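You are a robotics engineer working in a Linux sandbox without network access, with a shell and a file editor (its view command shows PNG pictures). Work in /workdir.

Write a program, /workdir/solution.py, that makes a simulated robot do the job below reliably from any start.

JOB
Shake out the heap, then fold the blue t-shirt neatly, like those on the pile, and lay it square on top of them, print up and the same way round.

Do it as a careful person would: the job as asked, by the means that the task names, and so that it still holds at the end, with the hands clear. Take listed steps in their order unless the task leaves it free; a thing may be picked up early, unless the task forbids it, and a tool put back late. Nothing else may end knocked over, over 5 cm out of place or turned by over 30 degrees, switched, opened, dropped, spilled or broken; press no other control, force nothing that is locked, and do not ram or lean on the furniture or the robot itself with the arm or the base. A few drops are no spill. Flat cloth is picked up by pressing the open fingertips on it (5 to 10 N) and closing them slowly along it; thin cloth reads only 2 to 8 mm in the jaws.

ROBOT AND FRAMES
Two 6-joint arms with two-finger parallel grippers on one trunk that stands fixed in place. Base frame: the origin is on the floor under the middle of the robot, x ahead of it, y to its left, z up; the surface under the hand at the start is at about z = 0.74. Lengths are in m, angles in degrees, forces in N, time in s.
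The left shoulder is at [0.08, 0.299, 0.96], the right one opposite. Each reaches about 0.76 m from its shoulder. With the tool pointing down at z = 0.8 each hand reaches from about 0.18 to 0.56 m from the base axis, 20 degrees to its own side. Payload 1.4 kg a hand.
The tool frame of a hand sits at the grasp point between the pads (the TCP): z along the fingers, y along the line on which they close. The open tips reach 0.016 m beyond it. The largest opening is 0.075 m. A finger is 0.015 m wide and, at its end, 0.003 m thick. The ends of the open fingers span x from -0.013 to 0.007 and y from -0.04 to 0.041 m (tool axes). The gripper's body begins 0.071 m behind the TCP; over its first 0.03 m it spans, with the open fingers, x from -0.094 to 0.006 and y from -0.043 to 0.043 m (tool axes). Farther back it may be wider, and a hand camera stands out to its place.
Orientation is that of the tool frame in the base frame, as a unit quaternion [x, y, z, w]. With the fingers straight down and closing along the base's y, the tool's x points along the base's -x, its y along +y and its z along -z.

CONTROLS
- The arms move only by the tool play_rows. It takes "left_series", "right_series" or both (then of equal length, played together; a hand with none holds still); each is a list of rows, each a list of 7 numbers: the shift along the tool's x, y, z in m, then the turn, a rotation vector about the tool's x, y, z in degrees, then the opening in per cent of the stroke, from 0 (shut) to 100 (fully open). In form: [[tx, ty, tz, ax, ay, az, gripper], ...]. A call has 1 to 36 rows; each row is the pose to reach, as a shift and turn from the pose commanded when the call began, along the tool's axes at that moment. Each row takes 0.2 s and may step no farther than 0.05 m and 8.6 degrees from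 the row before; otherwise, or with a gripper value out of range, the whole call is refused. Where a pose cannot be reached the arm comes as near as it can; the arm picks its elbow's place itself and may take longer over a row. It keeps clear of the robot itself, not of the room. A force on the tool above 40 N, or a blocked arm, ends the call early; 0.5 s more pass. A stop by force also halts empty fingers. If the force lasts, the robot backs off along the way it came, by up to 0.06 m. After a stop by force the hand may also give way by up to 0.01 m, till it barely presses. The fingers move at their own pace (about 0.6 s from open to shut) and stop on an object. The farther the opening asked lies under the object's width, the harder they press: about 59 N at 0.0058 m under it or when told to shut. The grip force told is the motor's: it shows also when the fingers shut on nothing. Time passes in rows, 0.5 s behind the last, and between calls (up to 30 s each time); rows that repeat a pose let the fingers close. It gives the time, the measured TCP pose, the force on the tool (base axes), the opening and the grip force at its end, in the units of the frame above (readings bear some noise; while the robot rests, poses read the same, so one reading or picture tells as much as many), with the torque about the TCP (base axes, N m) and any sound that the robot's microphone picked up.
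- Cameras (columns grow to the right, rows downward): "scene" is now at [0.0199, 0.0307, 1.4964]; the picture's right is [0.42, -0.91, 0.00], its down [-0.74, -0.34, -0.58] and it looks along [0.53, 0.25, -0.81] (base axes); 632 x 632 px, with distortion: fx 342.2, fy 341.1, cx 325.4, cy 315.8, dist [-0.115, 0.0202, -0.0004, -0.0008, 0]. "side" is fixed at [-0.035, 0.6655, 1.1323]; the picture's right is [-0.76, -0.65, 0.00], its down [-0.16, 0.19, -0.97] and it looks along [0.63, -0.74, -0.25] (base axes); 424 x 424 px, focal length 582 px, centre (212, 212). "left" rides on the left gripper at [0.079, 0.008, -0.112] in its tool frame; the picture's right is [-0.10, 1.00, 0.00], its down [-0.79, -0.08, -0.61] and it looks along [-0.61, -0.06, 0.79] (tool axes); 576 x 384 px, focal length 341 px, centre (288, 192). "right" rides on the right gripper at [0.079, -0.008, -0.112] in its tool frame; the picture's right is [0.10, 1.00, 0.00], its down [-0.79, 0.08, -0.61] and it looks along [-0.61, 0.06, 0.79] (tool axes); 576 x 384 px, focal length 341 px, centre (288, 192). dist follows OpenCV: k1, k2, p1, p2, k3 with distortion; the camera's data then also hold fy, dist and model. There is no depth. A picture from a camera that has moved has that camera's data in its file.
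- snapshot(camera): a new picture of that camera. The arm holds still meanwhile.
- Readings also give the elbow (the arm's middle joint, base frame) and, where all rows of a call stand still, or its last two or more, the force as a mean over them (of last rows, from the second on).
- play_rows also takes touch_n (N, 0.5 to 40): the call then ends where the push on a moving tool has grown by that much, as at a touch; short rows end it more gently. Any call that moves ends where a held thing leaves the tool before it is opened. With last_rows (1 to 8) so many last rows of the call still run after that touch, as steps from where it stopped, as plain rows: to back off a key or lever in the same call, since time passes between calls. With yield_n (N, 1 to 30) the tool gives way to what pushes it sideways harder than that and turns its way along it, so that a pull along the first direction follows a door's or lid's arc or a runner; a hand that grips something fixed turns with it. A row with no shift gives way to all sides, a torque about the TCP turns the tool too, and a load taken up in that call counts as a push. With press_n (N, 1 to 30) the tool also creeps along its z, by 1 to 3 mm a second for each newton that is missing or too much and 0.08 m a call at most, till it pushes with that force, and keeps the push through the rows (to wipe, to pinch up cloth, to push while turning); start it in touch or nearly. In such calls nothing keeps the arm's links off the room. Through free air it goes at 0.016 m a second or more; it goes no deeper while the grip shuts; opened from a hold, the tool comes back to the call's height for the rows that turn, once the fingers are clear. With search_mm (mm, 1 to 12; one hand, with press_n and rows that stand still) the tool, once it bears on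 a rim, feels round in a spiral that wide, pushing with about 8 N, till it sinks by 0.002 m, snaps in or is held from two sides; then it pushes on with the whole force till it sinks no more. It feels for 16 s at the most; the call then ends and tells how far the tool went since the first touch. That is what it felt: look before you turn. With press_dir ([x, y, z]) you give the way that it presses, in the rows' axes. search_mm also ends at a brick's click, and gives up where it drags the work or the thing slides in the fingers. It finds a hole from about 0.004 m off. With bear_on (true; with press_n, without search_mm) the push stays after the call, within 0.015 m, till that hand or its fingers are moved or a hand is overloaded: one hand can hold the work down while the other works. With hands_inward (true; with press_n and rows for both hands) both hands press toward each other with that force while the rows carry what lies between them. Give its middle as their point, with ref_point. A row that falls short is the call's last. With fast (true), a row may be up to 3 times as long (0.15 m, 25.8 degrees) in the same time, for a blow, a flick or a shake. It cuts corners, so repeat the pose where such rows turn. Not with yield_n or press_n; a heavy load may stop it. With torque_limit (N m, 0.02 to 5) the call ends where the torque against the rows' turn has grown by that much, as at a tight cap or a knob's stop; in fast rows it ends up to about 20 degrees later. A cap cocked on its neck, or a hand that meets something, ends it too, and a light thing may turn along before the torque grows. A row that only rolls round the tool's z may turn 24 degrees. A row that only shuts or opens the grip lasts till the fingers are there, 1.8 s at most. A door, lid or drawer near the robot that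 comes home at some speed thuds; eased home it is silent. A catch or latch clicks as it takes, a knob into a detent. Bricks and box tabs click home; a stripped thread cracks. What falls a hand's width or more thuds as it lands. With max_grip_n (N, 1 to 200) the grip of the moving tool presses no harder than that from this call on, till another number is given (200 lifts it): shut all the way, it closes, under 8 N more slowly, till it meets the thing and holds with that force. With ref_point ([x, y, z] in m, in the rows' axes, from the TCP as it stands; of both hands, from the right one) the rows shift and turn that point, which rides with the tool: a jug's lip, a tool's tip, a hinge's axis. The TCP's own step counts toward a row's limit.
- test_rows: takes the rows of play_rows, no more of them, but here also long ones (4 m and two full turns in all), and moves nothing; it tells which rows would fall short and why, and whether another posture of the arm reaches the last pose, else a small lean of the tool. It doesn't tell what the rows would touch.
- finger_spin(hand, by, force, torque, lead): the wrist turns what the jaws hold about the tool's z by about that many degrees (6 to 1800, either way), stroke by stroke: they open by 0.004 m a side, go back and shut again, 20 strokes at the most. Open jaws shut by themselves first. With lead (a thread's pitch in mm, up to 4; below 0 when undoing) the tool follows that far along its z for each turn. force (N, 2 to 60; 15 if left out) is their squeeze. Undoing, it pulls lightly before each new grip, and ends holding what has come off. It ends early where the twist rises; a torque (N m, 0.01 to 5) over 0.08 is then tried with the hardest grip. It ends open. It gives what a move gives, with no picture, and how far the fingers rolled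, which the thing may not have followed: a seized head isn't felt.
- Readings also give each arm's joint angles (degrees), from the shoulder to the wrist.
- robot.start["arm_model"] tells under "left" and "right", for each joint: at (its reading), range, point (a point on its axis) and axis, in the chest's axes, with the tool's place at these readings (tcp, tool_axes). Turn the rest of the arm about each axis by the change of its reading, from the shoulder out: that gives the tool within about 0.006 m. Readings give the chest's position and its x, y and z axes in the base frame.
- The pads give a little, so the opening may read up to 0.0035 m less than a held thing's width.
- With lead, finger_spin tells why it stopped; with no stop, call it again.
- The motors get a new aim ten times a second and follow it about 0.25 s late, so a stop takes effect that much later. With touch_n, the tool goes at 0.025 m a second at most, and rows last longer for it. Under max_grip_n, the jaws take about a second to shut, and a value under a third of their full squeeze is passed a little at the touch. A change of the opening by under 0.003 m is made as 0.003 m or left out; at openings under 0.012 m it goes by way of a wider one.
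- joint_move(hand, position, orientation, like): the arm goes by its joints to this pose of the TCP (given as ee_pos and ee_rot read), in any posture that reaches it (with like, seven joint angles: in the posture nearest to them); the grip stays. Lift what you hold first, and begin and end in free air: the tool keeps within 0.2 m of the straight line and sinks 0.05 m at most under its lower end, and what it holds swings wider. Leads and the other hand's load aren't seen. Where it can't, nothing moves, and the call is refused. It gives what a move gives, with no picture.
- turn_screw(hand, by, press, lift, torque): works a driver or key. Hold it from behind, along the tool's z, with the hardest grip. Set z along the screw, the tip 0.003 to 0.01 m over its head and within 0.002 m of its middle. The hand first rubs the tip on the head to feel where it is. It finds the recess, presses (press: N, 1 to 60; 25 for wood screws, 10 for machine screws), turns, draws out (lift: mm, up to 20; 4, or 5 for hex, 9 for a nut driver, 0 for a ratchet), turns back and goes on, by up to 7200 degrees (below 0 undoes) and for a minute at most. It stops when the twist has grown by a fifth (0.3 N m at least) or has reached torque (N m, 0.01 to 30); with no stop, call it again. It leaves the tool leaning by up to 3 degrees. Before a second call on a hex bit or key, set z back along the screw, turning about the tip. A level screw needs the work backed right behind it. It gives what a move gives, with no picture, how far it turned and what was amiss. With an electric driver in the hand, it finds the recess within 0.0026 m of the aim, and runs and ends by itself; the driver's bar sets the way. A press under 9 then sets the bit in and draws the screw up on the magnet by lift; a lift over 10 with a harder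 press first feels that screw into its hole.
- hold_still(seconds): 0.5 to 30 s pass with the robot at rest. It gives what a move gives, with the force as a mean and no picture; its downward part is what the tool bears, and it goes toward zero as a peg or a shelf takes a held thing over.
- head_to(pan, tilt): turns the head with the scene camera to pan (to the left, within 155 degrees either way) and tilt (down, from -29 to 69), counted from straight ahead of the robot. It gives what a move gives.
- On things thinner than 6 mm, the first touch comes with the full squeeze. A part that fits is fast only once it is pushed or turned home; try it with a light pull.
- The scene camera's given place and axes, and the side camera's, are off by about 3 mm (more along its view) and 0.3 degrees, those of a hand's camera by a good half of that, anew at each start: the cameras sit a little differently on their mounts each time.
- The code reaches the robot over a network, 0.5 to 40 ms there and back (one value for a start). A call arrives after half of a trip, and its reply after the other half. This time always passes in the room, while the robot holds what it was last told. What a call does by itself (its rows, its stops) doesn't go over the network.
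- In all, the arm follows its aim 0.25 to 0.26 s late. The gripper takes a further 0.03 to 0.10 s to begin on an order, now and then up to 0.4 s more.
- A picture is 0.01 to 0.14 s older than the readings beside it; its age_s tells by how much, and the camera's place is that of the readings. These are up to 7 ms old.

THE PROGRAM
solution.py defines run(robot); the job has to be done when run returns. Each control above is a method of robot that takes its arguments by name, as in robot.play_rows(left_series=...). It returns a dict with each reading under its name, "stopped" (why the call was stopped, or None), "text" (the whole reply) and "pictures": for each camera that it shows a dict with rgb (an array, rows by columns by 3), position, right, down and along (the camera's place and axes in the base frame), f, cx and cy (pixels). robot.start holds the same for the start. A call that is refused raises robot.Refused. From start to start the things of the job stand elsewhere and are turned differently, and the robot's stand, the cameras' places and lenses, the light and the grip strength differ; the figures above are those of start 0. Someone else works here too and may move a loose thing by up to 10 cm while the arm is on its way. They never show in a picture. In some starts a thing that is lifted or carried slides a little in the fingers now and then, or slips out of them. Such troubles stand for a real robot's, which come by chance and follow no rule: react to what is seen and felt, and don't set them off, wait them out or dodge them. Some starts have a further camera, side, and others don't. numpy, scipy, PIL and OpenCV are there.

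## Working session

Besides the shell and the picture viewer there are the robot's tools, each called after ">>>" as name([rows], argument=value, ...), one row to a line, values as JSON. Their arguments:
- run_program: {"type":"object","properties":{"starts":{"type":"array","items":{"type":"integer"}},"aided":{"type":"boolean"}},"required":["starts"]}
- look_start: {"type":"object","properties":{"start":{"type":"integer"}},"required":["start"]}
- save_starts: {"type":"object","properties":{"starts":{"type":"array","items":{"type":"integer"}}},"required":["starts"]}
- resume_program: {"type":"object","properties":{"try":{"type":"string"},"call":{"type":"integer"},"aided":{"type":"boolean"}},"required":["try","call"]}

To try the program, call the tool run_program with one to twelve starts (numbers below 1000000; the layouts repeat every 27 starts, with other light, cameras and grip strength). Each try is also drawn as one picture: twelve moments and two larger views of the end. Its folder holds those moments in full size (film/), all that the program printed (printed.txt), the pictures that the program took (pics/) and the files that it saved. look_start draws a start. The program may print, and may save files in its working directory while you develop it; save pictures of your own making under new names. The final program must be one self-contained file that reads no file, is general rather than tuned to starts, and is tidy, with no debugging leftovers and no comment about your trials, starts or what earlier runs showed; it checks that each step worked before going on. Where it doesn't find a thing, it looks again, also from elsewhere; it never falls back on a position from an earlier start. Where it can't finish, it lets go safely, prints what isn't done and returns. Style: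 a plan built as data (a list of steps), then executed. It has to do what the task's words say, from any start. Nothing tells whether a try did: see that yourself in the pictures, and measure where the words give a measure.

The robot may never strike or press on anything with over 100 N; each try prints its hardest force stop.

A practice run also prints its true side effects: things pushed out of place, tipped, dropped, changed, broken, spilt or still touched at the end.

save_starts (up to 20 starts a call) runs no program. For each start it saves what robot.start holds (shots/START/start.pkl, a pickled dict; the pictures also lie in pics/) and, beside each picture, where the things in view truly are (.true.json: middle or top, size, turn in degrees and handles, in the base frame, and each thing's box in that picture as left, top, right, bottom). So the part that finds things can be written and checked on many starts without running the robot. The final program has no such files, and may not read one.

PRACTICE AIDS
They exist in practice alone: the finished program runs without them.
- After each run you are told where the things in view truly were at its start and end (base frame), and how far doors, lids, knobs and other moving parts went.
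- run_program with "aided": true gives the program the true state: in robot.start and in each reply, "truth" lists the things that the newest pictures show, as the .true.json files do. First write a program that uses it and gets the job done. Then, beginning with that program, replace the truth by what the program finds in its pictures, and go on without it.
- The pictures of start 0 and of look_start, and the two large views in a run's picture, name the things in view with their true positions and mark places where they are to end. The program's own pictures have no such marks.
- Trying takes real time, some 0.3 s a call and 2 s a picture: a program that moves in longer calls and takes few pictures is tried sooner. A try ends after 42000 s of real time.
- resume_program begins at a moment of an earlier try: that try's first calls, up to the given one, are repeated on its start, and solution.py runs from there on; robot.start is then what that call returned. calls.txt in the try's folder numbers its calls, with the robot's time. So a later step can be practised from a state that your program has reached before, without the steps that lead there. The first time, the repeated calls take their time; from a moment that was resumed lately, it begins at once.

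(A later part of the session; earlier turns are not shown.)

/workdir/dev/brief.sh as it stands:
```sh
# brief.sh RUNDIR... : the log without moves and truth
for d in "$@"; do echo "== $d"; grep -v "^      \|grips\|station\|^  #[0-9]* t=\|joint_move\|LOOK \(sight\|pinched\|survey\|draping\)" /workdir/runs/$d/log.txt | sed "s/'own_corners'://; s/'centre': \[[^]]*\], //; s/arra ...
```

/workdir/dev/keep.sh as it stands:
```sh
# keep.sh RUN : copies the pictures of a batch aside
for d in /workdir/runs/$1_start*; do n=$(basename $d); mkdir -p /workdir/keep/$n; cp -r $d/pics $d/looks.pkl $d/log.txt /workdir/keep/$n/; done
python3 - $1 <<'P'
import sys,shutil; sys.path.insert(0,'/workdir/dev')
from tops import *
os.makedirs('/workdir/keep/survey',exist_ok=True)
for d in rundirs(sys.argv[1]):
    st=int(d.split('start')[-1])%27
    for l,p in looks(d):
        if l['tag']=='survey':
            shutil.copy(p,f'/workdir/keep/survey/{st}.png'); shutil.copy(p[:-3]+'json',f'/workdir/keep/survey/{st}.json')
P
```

```bash
cd /workdir; sh dev/keep.sh 025; S=400 C=4 python3 dev/all.py 025 "one side,strip,packet,hanging:side,placed held,final,final:side" 0; sh dev/brief.sh 025_start0 | grep -v "LOOK \(placed\|dra\)\|located"
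```

```text
== 025_start0
STEP find the table and the pile t 96.6
  pile  0.491 -0.309 4.3010
  #5 LOOK flat {z: 0.769  0.352 -0.163 0.742 0.633 -0.11 0.759 0.633 0.254 0.761 0.242 0.195 0.707 o: 0.85 neck: 0.482 0.3 0.742}
  flat misfit 0.0045 area 0.161 sun 0.0060 0.451 0.3   -85.0 0.173 0.013
STEP fold its far side in t 98.1
  collar match 0.77 turn -6
STEP fold its near side in t 113.9
  #17 LOOK one side {z: 0.769  0.651 -0.094 0.754 0.446 -0.128 0.744 0.283 0.229 0.741 0.469 0.259 0.751 o: 0.74 neck: 0.503 0.36 0.742}
  one side misfit 0.0030 0.505 0.366 -76.325  0.098 -0.233
  0.452 -0.155
  drawn misfit 0.0066 0.445 0.339 -78.05  0.103 -0.238
  0.457 -0.151  0.115  0.021
  0.457 -0.073
STEP fold it in half t 130.8
  #31 LOOK strip {z: 0.772  0.572 -0.128 0.757 0.475 -0.121 0.76 0.503 0.227 0.771 0.4 0.228 0.751 o: 0.53 neck: 0.435 0.332 0.742}
  strip 0.485 0.099 -78.5 0.479 0.21  -0.2373 0.2346 {left: 0.523 0.325 right: 0.368 0.298}
  hem misfit 0.0016  0.528 -0.085 -78.8 -0.453  0.071 -0.436 -0.099 -0.214  0.082 -0.218 -0.075
STEP turn it round t 149.6
  #48 LOOK packet {z: 0.788  0.564 -0.09 0.757 0.468 -0.079 0.759 0.438 0.075 0.757 0.467 0.028 0.763 o: 0.28 neck: 0.52 -0.074 0.747}
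  packet 0.504 0.022 -82.5 0.241 0.232
STEP lay it on the pile t 168.6
  #60 LOOK packet {z: 0.779  0.574 0.134 0.757 0.522 0.051 0.751 0.366 0.096 0.757 0.422 0.101 0.763 o: 0.29 neck: 0.535 0.108 0.746}
  packet 0.445 0.129 -16.0 0.252 0.222
  THIN left right
TROUBLE stopped in row 4 left hand: the force on the tool passed its limit at 40 N the readings are from after the stop; the commanded pose is now the measured one
END 186.6
```

View /workdir/tmp/a.jpg

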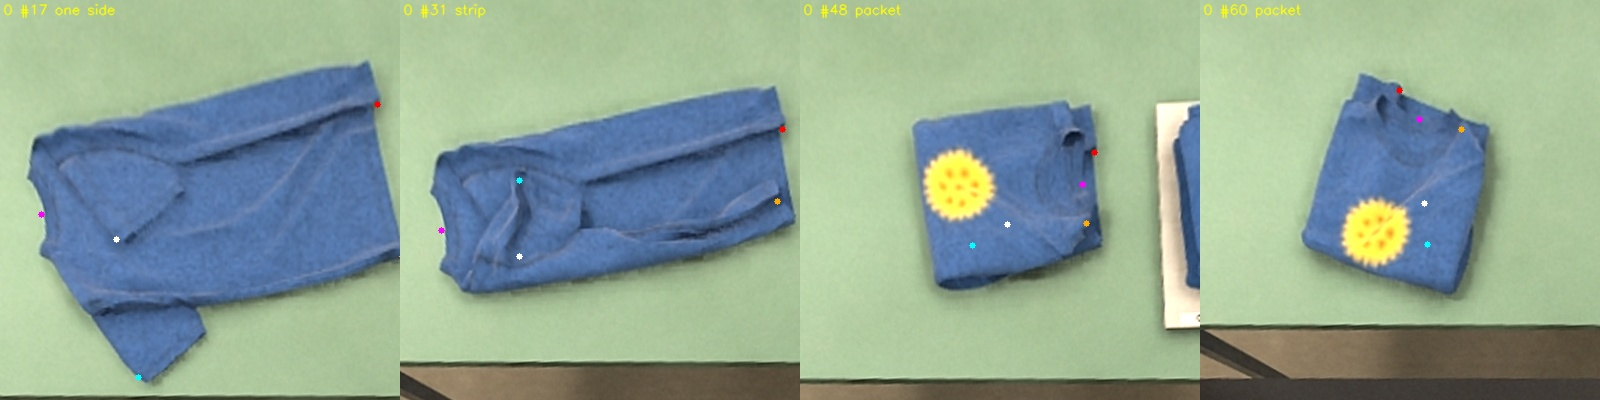

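```bash
cd /workdir && wc -l dev/p0_head.py dev/p1_arm.py dev/p2_see.py dev/p3_job.py dev/d_*.py && cat dev/p0_head.py dev/p1_arm.py
```

```text
   15 dev/p0_head.py
  250 dev/p1_arm.py
  330 dev/p2_see.py
  566 dev/p3_job.py
   25 dev/d_exp1.py
   36 dev/d_log.py
    9 dev/d_resume.py
    8 dev/d_tail.py
 1239 total
import itertools
import math

import cv2
import numpy as np
from scipy import ndimage
from scipy.optimize import least_squares
from scipy.spatial.distance import cdist
from scipy.spatial.transform import Rotation

TABLE, PILE_TOP = 0.74, 0.793
FOLDED, BOARD = np.array([0.244, 0.215]), np.array([0.30, 0.25])
HANDS = ("left", "right")


class Trouble(Exception):
    """A step did not work out."""


def heading(vector):
    return math.degrees(math.atan2(vector[1], vector[0]))


def unit(angle):
    return np.array([math.cos(math.radians(angle)), math.sin(math.radians(angle))])


def wrap(angle):
    return (angle + 180) % 360 - 180


def distance(a, b):
    return float(np.linalg.norm(np.asarray(a) - b))


def to_base(origin, angle, points):
    """Points given along and to the left of a heading, in the base frame."""
    return origin + np.asarray(points) @ np.array([unit(angle), unit(angle + 90)])


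def to_local(origin, angle, points):
    return (np.asarray(points) - origin) @ np.array([unit(angle), unit(angle + 90)]).T


# ---------------------------------------------------------------- arm geometry
# A pose is (x, y, z, yaw, tilt, bank): the fingertips are at x, y, z and pinch a ridge that runs along the heading yaw.
# The fingers lean from straight down by tilt toward that heading, and by bank about the ridge to its left.

SHOULDER = {"left": np.array([0.06, 0.3, 0.96]), "right": np.array([0.06, -0.3, 0.96])}
UPPER_ARM, FOREARM, FOREARM_BEND = 0.264, math.hypot(0.245, 0.06), math.atan2(0.06, 0.245)
JOINT_LOW, JOINT_HIGH = np.array([-140, -60, 6, -82, 10, -110]), np.array([140, 110, 164, 82, 170, 110])
PLATE_LOW, PLATE_HIGH = np.array([-0.3, -0.42, 0.765]), np.array([0.157, 0.42, 0.842])
HAND_POINTS = np.array([[0, 0, -0.016], [-0.02, 0, -0.061], [-0.042, 0, -0.106], [-0.044, 0, -0.146], [0.079, 0, -0.128]])
RADII_AT_PLATE = np.array([0.04] * 4 + [0.069] * 2 + [0.033, 0.059, 0.059, 0.068, 0.058])
RADII_AT_ARM = np.array([0.075, 0.051, 0.051, 0.051, 0.03, 0.064, 0.025, 0.028, 0.039, 0.044, 0.008])
PINCH_REACH, FINGERTIP, WIDE_GAP, CLOSE_GAP = 0.675, 0.016, 0.035, 0.022


def tool_axes(poses):
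    return Rotation.from_euler("ZXY", poses[..., [3, 5, 4]] * [1, 1, -1] + [0, 0, 180], degrees=True).as_matrix()


def tool_frame(pose):
    """Place and axes of the tool frame at a pose."""
    axes = tool_axes(pose)
    return pose[:3] - FINGERTIP * axes[:, 2], axes


def turn_between(a, b):
    """The most that the tool turns while its angles change evenly from one pose to another."""
    yaw, tilt, bank = (b - a)[3:6]
    return math.sqrt(yaw**2 + tilt**2 + bank**2 + max(0, *(-2 * yaw * tilt * math.sin(math.radians(pose[5])) for pose in (a, b))))


def solve_arm(hand, poses):
    """Joint angles, spare reach, and points along the forearm and hand."""
    axes = tool_axes(poses)
    x, y, z = np.moveaxis(axes, -1, 0)
    wrist = poses[:, :3] - 0.1823 * z - 0.044 * x - SHOULDER[hand]
    swing = np.arctan2(wrist[:, 1], wrist[:, 0])
    out, up = np.stack([np.cos(swing), np.sin(swing), 0 * swing], axis=-1), np.array([0.0, 0.0, 1.0])
    aside = np.arcsin(np.clip(z[:, 1] * out[:, 0] - z[:, 0] * out[:, 1], -1, 1))
    pitch = np.arctan2(-z[:, 2], (z * out).sum(axis=1))
    r, h = (wrist * out).sum(axis=1) - 0.02 - 0.074 * np.cos(pitch), wrist[:, 2] + 0.074 * np.sin(pitch)
    d = np.clip(np.hypot(r, h), 0.02, UPPER_ARM + FOREARM - 1e-6)
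    upper = np.arctan2(h, r) + np.arccos((UPPER_ARM**2 + d * d - FOREARM**2) / (2 * UPPER_ARM * d))
    fore = upper - np.arccos((d * d - UPPER_ARM**2 - FOREARM**2) / (2 * UPPER_ARM * FOREARM)) - FOREARM_BEND
    level = -out * np.sin(pitch)[:, None] - up * np.cos(pitch)[:, None]
    roll = np.arctan2(-(y * level).sum(axis=1), (x * level).sum(axis=1))
    joints = np.degrees(np.stack([swing, np.pi / 2 - upper, upper - fore, pitch + fore, np.pi / 2 + aside, roll], axis=-1))
    elbow = out * (0.02 + UPPER_ARM * np.cos(upper))[:, None] + up * UPPER_ARM * np.sin(upper)[:, None]
    forearm_end = out * (r + 0.02)[:, None] + up * h[:, None]
    arm = np.stack([elbow + t * (forearm_end - elbow) for t in (0, 0.25, 0.5, 0.75, 1)] + [wrist], axis=1)
    points = np.concatenate([SHOULDER[hand] + arm, poses[:, None, :3] + np.einsum("kj,nij->nki", HAND_POINTS, axes)], axis=1)
    return joints, UPPER_ARM + FOREARM - np.hypot(r, h), points


def arm_gaps(left_poses, right_poses):
    """The gap between the arms for each left pose (rows) with each right pose (columns)."""
    left, right = solve_arm("left", left_poses)[2], solve_arm("right", right_poses)[2]
    gaps = cdist(left.reshape(-1, 3), right.reshape(-1, 3)).reshape(*left.shape[:2], *right.shape[:2])
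    return (gaps - RADII_AT_ARM[:, None, None] - RADII_AT_ARM).min(axis=(1, 3))


TURNS = np.array(sorted(((0, 0, 0, yaw, tilt, 0) for yaw in range(-120, 121, 6) for tilt in range(-120, 121, 3)), key=np.linalg.norm), float)
BANKED_TURNS = np.array(sorted(((0, 0, 0, *turn) for turn in itertools.product(range(-60, 61, 6), repeat=3)), key=np.linalg.norm), float)


def facing(hand, point, z, tilt=8.0, yaw=None):
    """A pose over a point with the hand facing away from its shoulder, or turned from there toward yaw."""
    away = heading(np.asarray(point[:2]) - SHOULDER[hand][:2])
    return np.array([point[0], point[1], z, away + (0 if yaw is None else np.clip(yaw - away, -95, 95)), tilt, 0])


# ---------------------------------------------------------------- moving

class Arms:
    """Plays paths of poses and keeps track of what each hand was last told."""

    def __init__(self, robot):
        self.robot, self.reading = robot, robot.start
        self.pose, self.frame, self.unsure, self.pile, self.gap = {}, {}, set(), None, WIDE_GAP
        self.opening = {hand: 100.0 if self.width(hand) > 0.01 else 0.0 for hand in HANDS}
        for hand in HANDS:
            self.adopt_reading(hand)

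    def position(self, hand):
        return self.reading[hand + "_ee_pos"] + Rotation.from_quat(self.reading[hand + "_ee_rot"]).apply([0, 0, FINGERTIP])

    def width(self, hand):
        return self.reading[hand + "_gripper_width"]

    def holds(self, hand):
        return self.opening[hand] < 10 and self.width(hand) > 0.0007

    def adopt_reading(self, hand):
        turn = Rotation.from_quat(self.reading[hand + "_ee_rot"])
        yaw, bank, pitch = turn.as_euler("ZXY", degrees=True)
        self.pose[hand] = np.array([*self.position(hand), yaw, wrap(180 - pitch), bank])
        self.frame[hand] = (np.array(self.reading[hand + "_ee_pos"]), turn.as_matrix())
        self.unsure.add(hand)

    def anchor(self, hand):
        """Tells a hand its pose outright, so that later shifts start from a known place."""
        place, axes = self.frame[hand]
        self.reading = self.robot.joint_move(hand=hand, position=place.tolist(), orientation=Rotation.from_matrix(axes).as_quat().tolist())
        self.unsure.discard(hand)

    def allowed(self, hand, poses):
        """Which poses are in reach and keep the hand off table, pile, base plate and its own shoulder."""
        joints, spare, points = solve_arm(hand, poses)
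        to_plate = np.linalg.norm(points - np.clip(points, PLATE_LOW, PLATE_HIGH), axis=-1) - RADII_AT_PLATE
        camera = points[:, -1, 2] + np.maximum(TABLE - poses[:, 2], 0)
        over_pile = self.pile is not None and np.all(np.abs(to_local(*self.pile, points[:, -1, :2])) < FOLDED / 2 + 0.04, axis=1)
        return ((spare > 0.006) & (np.abs(poses[:, 4] - 55) < 71) & (np.abs(poses[:, 5]) < 85) & np.all((joints > JOINT_LOW) & (joints < JOINT_HIGH), axis=1)
                & (to_plate.min(axis=1) > 0.008) & (camera > np.where(over_pile, PILE_TOP, TABLE) + 0.038)
                & (np.linalg.norm(points[:, 4:] - SHOULDER[hand], axis=-1).min(axis=1) > 0.12))

    def tilted(self, hand, point, z, yaw, bank):
        """A pose over a point that tilts enough to leave the elbow bent, with the bank nearest to the wished one that allows it."""
        for some_bank in sorted(range(-80, 81, 5), key=lambda other: abs(other - bank)):
            poses = np.array([[*point, z, yaw, tilt, some_bank] for tilt in range(4, 48, 2)], float)
            allowed = poses[self.allowed(hand, poses)]
            if len(allowed):
                return allowed[np.argmax(np.minimum(solve_arm(hand, allowed)[1], 0.035))]
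        return np.array([*point, z, yaw, 40, math.copysign(60, wrap(heading(point - SHOULDER[hand][:2]) - yaw))])

    def near_poses(self, hand, pose, count):
        """Some allowed poses at this place, the least turned first; if there are none, at the nearest place with some."""
        pose, turns = np.array(pose, float), BANKED_TURNS if abs(pose[5]) > 5 else TURNS
        for _ in range(40):
            options = np.empty((0, 6))
            for some in np.split(turns, [200, 1000]):
                options = np.vstack([options, (pose + some)[self.allowed(hand, pose + some)]])
                if len(options) >= count:
                    break
            if len(options):
                return options[:count]
            away = pose[:2] - SHOULDER[hand][:2]
            pose[:2] += 0.006 * (-away / np.linalg.norm(away) if np.linalg.norm(away) > 0.5 else unit(0))
        raise Trouble(f"the {hand} hand cannot reach its place")

    def resolved(self, wishes):
        """Allowed poses near the wished ones that keep the arms apart, and the gap between the arms."""
        poses = {hand: np.array(wishes.get(hand, self.pose[hand]), float)[None] for hand in HANDS}
        if all(self.allowed(hand, poses[hand])[0] for hand in wishes) and arm_gaps(*poses.values()) > self.gap:
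            return {hand: poses[hand][0] for hand in wishes}, self.gap
        for count, stride in ((6, 1), (60, 1), (300, 5)):
            left, right = (self.near_poses(hand, poses[hand][0], count)[::stride] if hand in wishes else poses[hand] for hand in HANDS)
            gaps = arm_gaps(left, right)
            if gaps.max() > self.gap:
                break
        turned = [np.linalg.norm((some - poses[hand])[:, 3:], axis=1) for hand, some in zip(HANDS, (left, right))]
        cost = np.hypot(turned[0][:, None], turned[1]) + 3000 * np.maximum(self.gap - gaps, 0)
        i, j = np.unravel_index(np.argmin(cost), cost.shape)
        return {hand: pose for hand, pose in zip(HANDS, (left[i], right[j])) if hand in wishes}, gaps[i, j]

    def rows_through(self, paths, step, turn):
        """Pose and opening of each hand, row by row, along waypoints (pose, opening); None keeps what was."""
        def needed(a, b):
            return max(1, *(math.ceil(max(distance(a[hand][:3], b[hand][:3]) / step, turn_between(a[hand], b[hand]) / turn) - 0.03)
                            for hand in a))

        def settled(row):
            poses = self.resolved({hand: state[:6] for hand, state in row.items()})[0]
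            return {hand: np.append(poses[hand], row[hand][6]) for hand in row}

        def between(a, b, count):
            return [{hand: a[hand] + (b[hand] - a[hand]) * k / count for hand in a} for k in range(1, count + 1)]

        rows = [{hand: np.append(self.pose[hand], self.opening[hand]) for hand in paths}]
        for waypoint in zip(*paths.values()):
            goal = {hand: np.append(rows[-1][hand][:6] if pose is None else pose, rows[-1][hand][6] if opening is None else opening)
                    for hand, (pose, opening) in zip(paths, waypoint)}
            if all(pose is None for pose, _ in waypoint):
                rows.append(goal)
                continue
            goal = settled(goal)
            for row in [settled(row) for row in between(rows[-1], goal, needed(rows[-1], goal))[:-1]] + [goal]:
                rows += between(rows[-1], row, needed(rows[-1], row))
        return rows[1:]

    def play(self, paths, speed=0.225):
        """Moves the named hands together through their waypoints."""
        fast = speed > 0.24
        rows = self.rows_through(paths, speed * 0.2, min(24.0, 34 * speed) if fast else 8.0)
        shortfalls = 0
        while rows:
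            played = self.play_rows(rows[:36], fast)
            rows = rows[played:]
            if self.reading["stopped"]:
                raise Trouble(self.reading["stopped"])
            if "out of reach" in self.reading["text"]:
                shortfalls += 1
                if shortfalls > 4:
                    raise Trouble("an arm keeps falling short of its path")
                if rows:
                    rows[:1] = self.rows_through({hand: [(state[:6], state[6])] for hand, state in rows[0].items()},
                                                 speed * 0.2, 8.0)

    def play_rows(self, rows, fast):
        """Plays rows in one call and returns how many of them were played."""
        series = {}
        for hand in rows[0]:
            origin, axes = self.frame[hand]
            series[hand + "_series"] = [
                [*((tool_frame(row[hand])[0] - origin) @ axes).tolist(),
                 *Rotation.from_matrix(axes.T @ tool_axes(row[hand])).as_rotvec(degrees=True).tolist(),
                 float(np.clip(row[hand][6], 0, 100))] for row in rows]
        self.reading = self.robot.play_rows(**series, fast=fast)
        cut_short = self.reading["stopped"] or "out of reach" in self.reading["text"]
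        last = len(rows) - 1
        if cut_short:
            last = int(np.argmin([sum(distance(row[hand][:3], self.position(hand)) for hand in row) for row in rows]))
        for hand, state in rows[last].items():
            self.pose[hand], self.opening[hand], self.frame[hand] = state[:6].copy(), state[6], tool_frame(state)
        log_move(self, rows[0], rows)  # DEV
        if cut_short:
            for hand in rows[0]:
                self.adopt_reading(hand)
        return last + 1

    def shifted(self, hand, up=0.0, back=0.0):
        """The hand's pose, raised and drawn back along the fingers."""
        return self.pose[hand] + [*([0, 0, up] - back * tool_axes(self.pose[hand])[:, 2]), 0, 0, 0]
```

```bash
cd /workdir && sed -n 1,420p dev/p3_job.py
```

```text
# ---------------------------------------------------------------- the job

PARK = {"left": np.array([0.17, 0.55, 0.965, 60, 5, 0]), "right": np.array([0.17, -0.55, 0.965, -60, 5, 0])}
STRIP_WIDTH, PACKET_HEADING = 0.205, -15
# Rows of the swing that lays the shirt out: place along the shirt, height, and share of the hands' turn.
FLING = [(0.34, 0.54, 0), (0.22, 0.53, 0), (0.1, 0.53, 0), (0.1, 0.515, 0), (0.1, 0.43, 0.03), (0.165, 0.33, 0.16), (0.24, 0.26, 0.3),
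         (0.3, 0.2, 0.44), (0.35, 0.145, 0.58), (0.39, 0.095, 0.72), (0.42, 0.055, 0.85), (0.44, 0.028, 0.95), (0.452, 0.012, 1)]
# Waypoints for turning the shirt over by a held line: way still to go, height, and bank of the hands.
TURN_OVER = [(0.37, 0.47, 55), (0.27, 0.38, 55), (0.15, 0.26, 55), (0.05, 0.12, 55), (0.0, 0.025, 50)]
TURN_FOLDED = [(0.4, 0.385, 15), (0.3, 0.29, 15), (0.15, 0.165, 15), (0.06, 0.08, 15), (0.0, 0.012, 15)]
SCOOP_BANK, ALL_LAYERS, SIDE = 56, 0.005, {"left": 1, "right": -1}
DRAWS = np.arange(0.04, 0.125, 0.01)
TUNE = {}


def at_height(pose, z):
    return np.array([*pose[:2], z, *pose[3:]])


def arm_swing(hand, point):
    return Rotation.from_euler("z", heading(point[:2] - SHOULDER[hand][:2]), degrees=True)


def along_crease(points, angle, height, bank):
    """Poses of hands that face each other and hold a ridge that runs along a heading."""
    return {hand: np.array([*points[hand], TABLE + np.broadcast_to(height, 2)[k], angle + 180 * k, 5, bank * (1 - 2 * k)]) for k, hand in enumerate(HANDS)}


def roomiest(table, side, angles, on_table, in_reach, nearest=0.24):
    """The placing that best keeps some points on the free table top and others within a hand's reach."""
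    x, y, angle = (a.ravel() for a in np.meshgrid(np.arange(0.22, 0.6, 0.008), np.arange(-0.24, 0.56, 0.008), angles))
    cos, sin = np.cos(np.radians(angle)), np.sin(np.radians(angle))

    def placed(point):
        return np.stack([x + point[0] * cos - side * point[1] * sin, y + point[0] * sin + side * point[1] * cos], axis=-1)

    margins = [table.free.depth(placed(point)) for point in on_table]
    for hand, point, reach in in_reach:
        margins += [reach - np.linalg.norm(placed(point) - SHOULDER[hand][:2], axis=1), placed(point)[:, 0] - nearest]
    best = int(np.argmin(np.exp(-np.array(margins).clip(-0.3) / 0.012).sum(axis=0)))
    log("  station", x[best], y[best], angle[best], np.array(margins)[:, best])  # DEV
    return Placing((x[best], y[best]), angle[best], side)


class Job:
    def __init__(self, robot):
        self.robot, self.arms = robot, Arms(robot)
        self.table = self.spreading = self.flat = self.face_down = self.strip = self.shirt = self.hem_toward = self.placing = None
        self.let_go_at, self.errors_seen = [], {hand: [np.zeros(6)] for hand in HANDS}

    # ------------------------------------------------------------ looking

    def picture(self, tag="", camera="scene"):
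        reply = self.robot.snapshot(camera=camera)
        log_look(reply, tag)  # DEV
        return reply["pictures"][camera]

    def park(self):
        arms = self.arms
        hands = [hand for hand in HANDS if distance(arms.pose[hand][:3], PARK[hand][:3]) > 0.02]
        if hands:
            arms.play({hand: [(arms.shifted(hand, up=max(0, 0.88 - arms.pose[hand][2])), None), (PARK[hand], 50)]
                       for hand in hands}, speed=0.55)
        arms.gap = WIDE_GAP
        for hand in sorted(arms.unsure):
            arms.anchor(hand)

    def survey(self):
        """Finds table and pile, and chooses where to spread the shirt and where to fold it."""
        self.park()
        for pan, tilt in ((3, 55), (-15, 52), (15, 50), (0, 45)):
            self.robot.head_to(pan=pan, tilt=tilt)
            try:
                return self.lay_out(Table(self.picture("survey")))
            except Trouble as trouble:
                missing = trouble
        raise missing

    def lay_out(self, table):
        self.table, self.arms.pile = table, table.pile
        self.spreading = roomiest(
            table, -1, np.arange(70, 135, 3.0),
            [(0, -0.02), (0.54, -0.02), (-0.02, 0.2), (0.57, 0.2), (0.06, 0.39), (0.47, 0.39), (0.6, 0.14)],
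            [("right", (0, 0), PINCH_REACH), ("left", (0.54, 0), PINCH_REACH), ("left", (0.14, 0.33), PINCH_REACH),
             ("left", (0.42, 0.33), PINCH_REACH), ("right", (0.1, 0.27), PINCH_REACH), ("right", (0, 0.4), 0.78)])
        self.flat = roomiest(
            table, 1, np.arange(-110, -55, 2.0),
            [(0.04, -0.152), (0.14, -0.22), (LENGTH + 0.015, -HALF_WIDTH), (LENGTH + 0.015, 0), (LENGTH, HALF_WIDTH), CUFF_TOP, CUFF_LOW],
            [("left", (0.44, 0.12), 0.72), ("right", (0.04, -0.12), 0.7)])
        self.strip = roomiest(
            table, 1, np.arange(-100, -40, 2.0),
            [(0, -0.11), (LENGTH - 0.01, 0.17), (LENGTH - 0.01, 0.08), (LENGTH - 0.01, 0), (LENGTH - 0.01, -0.1), (0.13, -0.16)],
            [("right", (0.035, -0.08), 0.66), ("right", (0.45, 0.16), 0.69), ("left", (0.36, 0.075), 0.61), ("left", (0.14, -0.195), 0.6)])
        cuffs = [self.strip.at((0.13, out - 0.272)) for out in DRAWS]
        cramped = sum(cuff[0] < 0.23 or table.top_depth(cuff) < 0.015 for cuff in cuffs[:-1])
        self.face_down = self.strip.moved(0, DRAWS[cramped])
        log("  pile", table.pile)  # DEV

    def clear_view(self, tag="", z=TABLE + 0.004):
        """Takes the hands out of the way and looks for the shirt, and whether the pile is where it was."""
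        self.park()
        camera = self.picture(tag)
        try:
            if distance(self.table.find_pile(camera)[0], self.table.pile[0]) > 0.015:
                self.lay_out(Table(camera))
        except Trouble:
            pass
        try:
            self.shirt = self.table.shirt(camera, z)
        except Trouble:
            self.survey()
            self.shirt = self.table.shirt(self.picture(tag), z)
        return self.shirt

    # ------------------------------------------------------------ holding cloth

    def spot(self, hand, target):
        """The place nearest to a target where a hand can pinch the shirt."""
        shirt = self.shirt
        inside = np.clip(shirt.depth(target) - CELL, 0.006, 0.016) if shirt.depth(target) > 0.008 else 0.016
        points = shirt.points[(shirt.field[shirt.mask] > inside) & (self.table.top_depth(shirt.points) > 0.016)]
        too_far = np.linalg.norm(points - SHOULDER[hand][:2], axis=1) > PINCH_REACH + 0.01
        return points[np.argmin(np.linalg.norm(points - target, axis=1) + too_far)]

    def grips(self, points, leans=None, errors=None):
        """Poses in which the hands can pinch at these points, or None."""
        wishes = {}
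        for hand, point in points.items():
            away = point - SHOULDER[hand][:2]
            far = max(0.0, np.linalg.norm(away) - 0.42)
            wishes[hand] = facing(hand, point - (0.004 + 0.2 * far**2) * unit(heading(away)), TABLE - 0.012 - 0.06 * far)
            if leans:
                wishes[hand][3:5] = leans[hand]
            if errors:
                wishes[hand][:3] -= errors[hand] * [1, 1, 0.6]
        poses, gap = self.arms.resolved(wishes)
        log("  grips", points, poses, round(gap, 3))  # DEV
        in_reach = all(distance(poses[hand][:2], wishes[hand][:2]) < 0.02 for hand in poses)
        return poses if in_reach and gap > 0.015 and min(map(self.table.top_depth, points.values())) > 0.012 else None

    def sight(self, poses, z=0.79):
        """Holds the hands over these poses; returns how far their cameras show them to be from their readings."""
        if poses is None:
            raise Trouble("the cloth is out of reach")
        self.arms.play({hand: [(at_height(poses[hand], z + up), 50) for up in (0.06, 0.02, 0)] + [(None, None)] for hand in poses}, speed=0.5)
        return {hand: self.sighted_error(hand, self.shirt.marks) for hand in poses}

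    def expected_error(self, hand, point):
        """Shift and turn by which a hand's reading is likely to be off over a point, from the errors seen so far."""
        return arm_swing(hand, point).apply(np.median(self.errors_seen[hand], axis=0).reshape(2, 3)).ravel()

    def sighted_error(self, hand, marks):
        tip = self.arms.position(hand)
        error = reading_error(self.picture("sight", hand), tip, marks, self.expected_error(hand, tip))
        self.errors_seen[hand].append(arm_swing(hand, tip).inv().apply(error.reshape(2, 3)).ravel())
        return error[:3]

    def pinch(self, points, leans=None, errors=None):
        """Presses the open fingertips on the cloth and closes them along it; a hand that misses tries farther in."""
        arms, middle = self.arms, self.shirt.points.mean(axis=0)
        for attempt in range(3):
            poses = self.grips(points, leans, errors)
            if poses is None:
                raise Trouble("the cloth is out of reach")
            if any(arms.pose[hand][2] > 0.8 for hand in poses):
                arms.play({hand: [(at_height(pose, z), 50) for z in (0.85, 0.81)] for hand, pose in poses.items()}, speed=0.5)
            arms.play({hand: [(at_height(pose, z), 50 + 15 * attempt) for z in (0.79, 0.77, 0.75, 0.737, pose[2] - 0.003 * attempt)]
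                       + [(None, None), (None, 0)] for hand, pose in poses.items()})
            points = {hand: point + 0.016 * unit(heading(middle - point)) for hand, point in points.items() if not arms.holds(hand)}
            if not points:
                return
            log("  MISS", list(points))  # DEV
        raise Trouble("the fingers catch no cloth")

    def pinch_exactly(self, points, leans):
        errors = self.sight(self.grips(points, leans))
        self.pinch(points, leans, errors)
        for hand in points: self.picture("pinched", hand)  # DEV
        return errors

    def scoop(self, edges, yaws, bite):
        """Slides each hand's lower finger along the table under a point of an edge that runs along yaw, and grips all layers there."""
        def play(rows):
            arms.play({hand: [(arms.tilted(hand, edges[hand] + way * inward[hand] - errors[hand][:2], level[hand] + height,
                                           yaws[hand], -SCOOP_BANK * SIDE[hand]), opening) for way, height, opening in rows] for hand in hands})

        arms, hands = self.arms, list(edges)
        inward = {hand: unit(yaws[hand] - 90 * SIDE[hand]) for hand in hands}
        errors = {hand: self.expected_error(hand, edges[hand])[:3] for hand in hands}
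        arms.play({hand: [(arms.tilted(hand, edges[hand], 0.85, yaws[hand], -SCOOP_BANK * SIDE[hand]), 60)] for hand in hands}, speed=0.5)
        for deeper in (0.0, 0.012, 0.024):
            level = {hand: TABLE - errors[hand][2] for hand in hands}
            play([(-0.012, height, 60) for height in (0.06, 0.04, 0.02, 0.004, 0.002)])
            level = {hand: arms.position(hand)[2] - 0.02 for hand in hands}
            for hand in hands: self.picture("pinched", hand)  # DEV
            play([(share * (bite + deeper - 0.008), 0.016, 60) for share in (0, 0.5, 1, 1)])
            for hand in hands: self.picture("pinched", hand)  # DEV
            play([(bite + deeper, height, opening) for height, opening in ((0.004, 55), (-0.003, 35), (-0.008, 15), (-0.008, 0), (-0.008, 0))])
            for hand in hands: self.picture("pinched", hand)  # DEV
            hands = [hand for hand in hands if arms.width(hand) < ALL_LAYERS]
            if not hands:
                return errors
            log("  THIN", hands)  # DEV
            self.slip_out(hands)
        raise Trouble("the fingers do not catch all layers")

    def slip_out(self, hands):
        """Opens the fingers that scooped an edge and draws them out to the side."""
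        arms = self.arms
        arms.play({hand: [(arms.pose[hand] + [*(out * unit(arms.pose[hand][3] + 90 * SIDE[hand])), up, 0, 0, 0], opening)
                          for out, up, opening in ((0, 0.014, None), (0, 0.02, 40), (0.02, 0.022, None), (0.055, 0.024, None), (0.07, 0.06, None))]
                   for hand in hands})

    def check_hold(self, hands):
        for hand in hands:
            if not self.arms.holds(hand):
                raise Trouble(f"the {hand} hand has lost the cloth")

    def release(self, hands, press=0.0):
        """Opens the fingers, smoothing the pinched cloth out if they press on it, and draws them off it."""
        arms = self.arms
        self.let_go_at = [arms.position(hand)[:2] for hand in hands]
        arms.play({hand: [(arms.shifted(hand, up=-press), None), (None, 50), (arms.shifted(hand, back=0.025), None),
                          (arms.shifted(hand, up=0.025, back=0.045), None)] for hand in hands})

    def brush_off(self, angle):
        """Opens the fingers at the end of a fold and goes on along a heading, so that the edge falls that way."""
        arms = self.arms
        arms.play({hand: [(None, 40)] + [(arms.pose[hand] + [*(way * unit(angle)), up, 0, 0, 0], None) for way, up in ((0.015, 0.012), (0.04, 0.02), (0.05, 0.06))]
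                   for hand in HANDS})

    def shake(self, hands):
        arms = self.arms
        arms.play({hand: [(arms.shifted(hand, up=-0.09), None), (arms.pose[hand], None)] * 2 + [(None, None)] for hand in hands}, speed=0.65)
        self.check_hold(hands)

    def carry(self, stages, speed):
        self.arms.play({hand: [(stage[hand], None) for stage in stages] for hand in stages[0]}, speed=speed)

    def catch_up(self):
        """Moves the hands on by what they trail their commands along the table."""
        arms = self.arms
        lag = {hand: (arms.pose[hand][:2] - arms.position(hand)[:2]).clip(-0.02, 0.02) for hand in HANDS}
        self.carry([{hand: arms.pose[hand] + [*lag[hand], 0, 0, 0, 0] for hand in HANDS}], speed=0.1)

    def lay_line(self):
        """Lifts the shirt with the left hand, shakes it and lays it down at full length, the held point to the right."""
        def over(along, z, tilt):
            return {"left": facing("left", self.spreading.at((along, 0.14)), z, tilt)}

        lift = max(0.0, 0.87 - self.arms.pose["left"][2])
        self.carry([{"left": self.arms.shifted("left", up=lift)}, over(0.46, 1.36, 80)], speed=0.5)
        self.shake(["left"])
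        self.carry([over(0.58, 1.33, 80), over(0.01, 0.765, 10)], speed=0.33)
        self.release(["left"])
        self.hem_toward = None

    def lay_across(self, ends):
        """Lifts the shirt by two ends, pulls it taut, shakes it and draws it over the table toward the robot."""
        def across(out=0.22, z=1.2, tilt=70):
            start = max(0.0, (0.5 - span) / 2)
            return {hand: facing(hand, self.spreading.at((along, out)), z, tilt) for hand, along in zip(HANDS, (start + span, start))}

        arms = self.arms
        self.pinch(ends)
        span = min(0.5, distance(*map(arms.position, HANDS)) - 0.01)
        self.carry([{hand: arms.shifted(hand, up=0.1) for hand in HANDS}, across()], speed=0.4)
        for _ in range(4):
            self.check_hold(HANDS)
            slack = slack_between(self.picture("held"), *map(arms.position, HANDS))
            log("  span %.3f slack %.3f" % (span, slack))  # DEV
            if slack < 0.002 or span >= 0.56:
                break
            span = min(0.56, span + float(np.clip(slack, 0.01, 0.12)))
            self.carry([across()], speed=0.225)
            if slack < 0.02:
                break
        self.shake(HANDS)
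        hang = TABLE + (0.35 if span > 0.45 else 0.43)
        self.carry([across(0.44, hang + 0.06, 80), across(0.43, hang - 0.02, 75), across(0.0, TABLE + 0.145, 35), across(0.0, 0.752, 8)], speed=0.3)
        self.release(HANDS)
        self.hem_toward = self.spreading.angle - 90

    def lay_by_hem(self, corners):
        """Lifts the shirt by its hem, shakes it, swings it out and draws it flat over the folding place."""
        def place(down, height, tilt=8, towards=self.flat.angle, yaws=None):
            return {hand: facing(hand, to_base(self.flat.at((down, 0)), towards, (0, side * span / 2)), TABLE + height, tilt,
                                 yaws and yaws[hand]) for hand, side in zip(HANDS, (1, -1))}

        def swung(down, height, share):
            return {hand: np.append(pose[:3], (first[hand] + share * (last[hand] - first[hand]))[3:])
                    for hand, pose in place(down, height).items()}

        arms = self.arms
        self.pinch(corners)
        across = arms.position("left") - arms.position("right")
        span, towards = np.linalg.norm(across), wrap(heading(across) - 90)
        untwisted = {hand: arms.pose[hand][3] + self.flat.angle - towards for hand in HANDS}
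        first, last = arms.resolved(place(*FLING[2][:2], 80))[0], arms.resolved(place(*FLING[-1][:2], yaws=untwisted))[0]
        turning = np.linspace(towards, self.flat.angle, 2 + int(abs(towards - self.flat.angle) / 30))[:-1]
        self.carry([{hand: arms.shifted(hand, up=0.1) for hand in HANDS}] + [place(0.3, 0.54, 70, angle) for angle in turning]
                   + [swung(*FLING[0])], speed=0.4)
        self.shake(HANDS)
        self.carry([swung(*row) for row in FLING[1:]], speed=0.7)
        self.check_hold(HANDS)
        self.release(HANDS, press=0.018)
        self.hem_toward = self.flat.angle

    def turn_over(self, shoulder, hem, line, path):
        """Lifts the flat shirt along a line from its near shoulder to its hem and lays it down with that line on the far side."""
        def place(frame, out, height, bank):
            return along_crease({"left": frame.at((0.03, out)), "right": frame.at((0.03 + span, out))}, frame.angle, height, bank)

        arms, angle = self.arms, heading(hem - shoulder)
        self.pinch_exactly({"left": self.spot("left", shoulder), "right": self.spot("right", hem)}, {"left": (angle, 5), "right": (angle + 180, 5)})
        shoulder, hem = (arms.position(hand)[:2] for hand in HANDS)
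        span, angle = distance(shoulder, hem) + 0.02, heading(hem - shoulder)
        stages = [place(line, -way, height, bank) for way, height, bank in path]
        self.carry([place(Placing(shoulder - 0.034 * unit(angle), angle), 0.01, 0.1, 10), stages[0]], speed=0.3)
        self.check_hold(HANDS)
        self.picture("draping")  # DEV
        self.carry(stages[1:], speed=0.2)
        self.check_hold(HANDS)
        self.release(HANDS, press=0.008)
        self.hem_toward = self.flat.angle

    # ------------------------------------------------------------ steps

    def shake_out(self):
        """Lifts the heap by its near edge, shakes it and lays it down in a line."""
        shirt = self.clear_view("heap")
        self.pinch({"left": self.spot("left", shirt.tip_toward(heading(SHOULDER["left"][:2] / 2 - shirt.points.mean(axis=0))))})
        self.lay_line()

    def spread(self):
        """Lays the shirt out by one pair of ends after another till both corners of its hem lie open."""
        for _ in range(ROUNDS):
            self.clear_view("laid")
            ends = self.cuff_grips()
            if self.hem_grips(0.0047 if ends else 0.0065):
                return
            if not ends:
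                self.pinch({"left": self.loose_end()})
                self.lay_line()
                shirt = self.clear_view("line")
                ends = {hand: self.spot(hand, shirt.tip_toward(self.spreading.angle + turn)) for hand, turn in zip(HANDS, (0, 180))}
            if distance(*ends.values()) > 0.3:
                self.lay_across(ends)
        raise Trouble("the shirt does not open")

    def hem_grips(self, tolerance):
        """Points in the corners of the hem, or None."""
        shirt = self.shirt
        if self.hem_toward is None or shirt.area < 0.08:
            return None
        misfit, body = BODY.fit(shirt, self.hem_toward)
        log("  body misfit %.4f area %.3f" % (misfit, shirt.area), body.at((LENGTH, 0)), body.angle)  # DEV
        tips = {hand: shirt.tip_near(body.at((LENGTH, side * HALF_WIDTH))) for hand, side in zip(HANDS, (1, -1))}
        return self.reachable(tips) if misfit < tolerance else None

    def reachable(self, tips):
        points = {hand: self.spot(hand, tip) for hand, tip in tips.items()}
        return points if all(distance(tips[hand], points[hand]) < 0.025 for hand in tips) and self.grips(points) else None

    def cuff_grips(self):
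        """Points at the ends of the two sleeves, when one shows at the far end and the other was just let go; or None."""
        cuff = self.hem_toward == self.spreading.angle - 90 and self.shirt.far_cuff(self.hem_toward)
        if not cuff:
            return None
        ends = (self.let_go_at[0], cuff[0]) if cuff[1] > 0 else (cuff[0], self.let_go_at[1])
        return self.reachable({hand: self.shirt.tip_near(end + 0.2 * (end - np.mean(ends, axis=0))) for hand, end in zip(HANDS, ends)})

    def loose_end(self):
        """Where to take the shirt next: the end that hung lowest, if that is in reach."""
        turns = (-90, 0, 90) if self.hem_toward == self.spreading.angle - 90 else (0, -90, 90) if self.hem_toward is None else (60, -60)
        points = next(filter(None, (self.reachable({"left": self.shirt.tip_toward(self.spreading.angle + turn)}) for turn in turns)), None)
        return points["left"] if points else self.spot("left", self.spreading.at((0.35, 0.15)))

    def lay_flat(self):
        """Lays the shirt out by its hem, and turns it over if need be, till it lies flat on its back."""
        for attempt in range(3):
            corners = self.hem_grips(0.008)
            if corners is None:
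                break
            self.lay_by_hem(corners)
            if self.lies_flat(0.0062 + 0.001 * attempt):
                return
            if self.shirt.sun is None and self.shirt.area > 0.12:
                self.turn_over(*self.placing.at([(0.04, -0.14), (LENGTH, -0.15)]), self.flat.moved(0, 0.21), TURN_OVER)
                if self.lies_flat(0.0062 + 0.001 * attempt):
                    return
        raise Trouble("the shirt does not lie flat on its back")

    def lies_flat(self, tolerance):
        shirt = self.clear_view("flat")
        misfit, self.placing = NEAR_PART.fit(shirt, self.flat.angle)
        log("  flat misfit %.4f area %.3f sun %.4f" % (misfit, shirt.area, shirt.sun_area), self.placing.origin, self.placing.angle, shirt.sun is not None and self.placing.own(shirt.sun))  # DEV
        return misfit < tolerance and shirt.sun_area > 0.005 and distance(self.placing.own(shirt.sun), SUN) < 0.025

    def fold_far_side(self):
        """Lifts the shirt along a crease, so that the side beyond it falls behind, and lays it on its face."""
        sun = self.shirt.sun
        chest = Placing(sun, self.shirt.collar_heading(sun, self.placing.angle + 180) - 180)
        self.turn_over(chest.at((0.028 - SUN[0], -0.01 - CREASE)), self.placing.at((LENGTH, -0.02 - CREASE)), self.face_down.moved(0, CREASE), TURN_FOLDED)

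    def fold_near_side(self):
        """Takes the near cuff and hem corner, draws the shirt closer by them and turns that side over onto the back."""
        def stage(frame, own, height, bank):
            return along_crease({hand: frame.at(own[k]) - errors[hand][:2] for k, hand in enumerate(HANDS)}, frame.angle, height, bank)

        arms, shirt = self.arms, self.clear_view("one side", TABLE + 0.006)
        misfit, body = ONE_SIDE.fit(shirt, self.face_down.angle)
        points = {"left": self.spot("left", shirt.tip_toward(body.angle - 100)),
                  "right": self.spot("right", shirt.tip_near(body.at((LENGTH + 0.01, -HALF_WIDTH - 0.01))))}
        own = np.array([body.own(points[hand]) for hand in HANDS])
        log("  one side misfit %.4f" % misfit, body.origin, body.angle, own)  # DEV
        errors = self.pinch_exactly(points, {"left": (body.angle, 5), "right": (body.angle + 180, 5)})
        goal = self.strip.moved(self.strip.own(body.origin)[0] / 2, max(0, 0.225 - self.strip.at(own[0])[0]))
```

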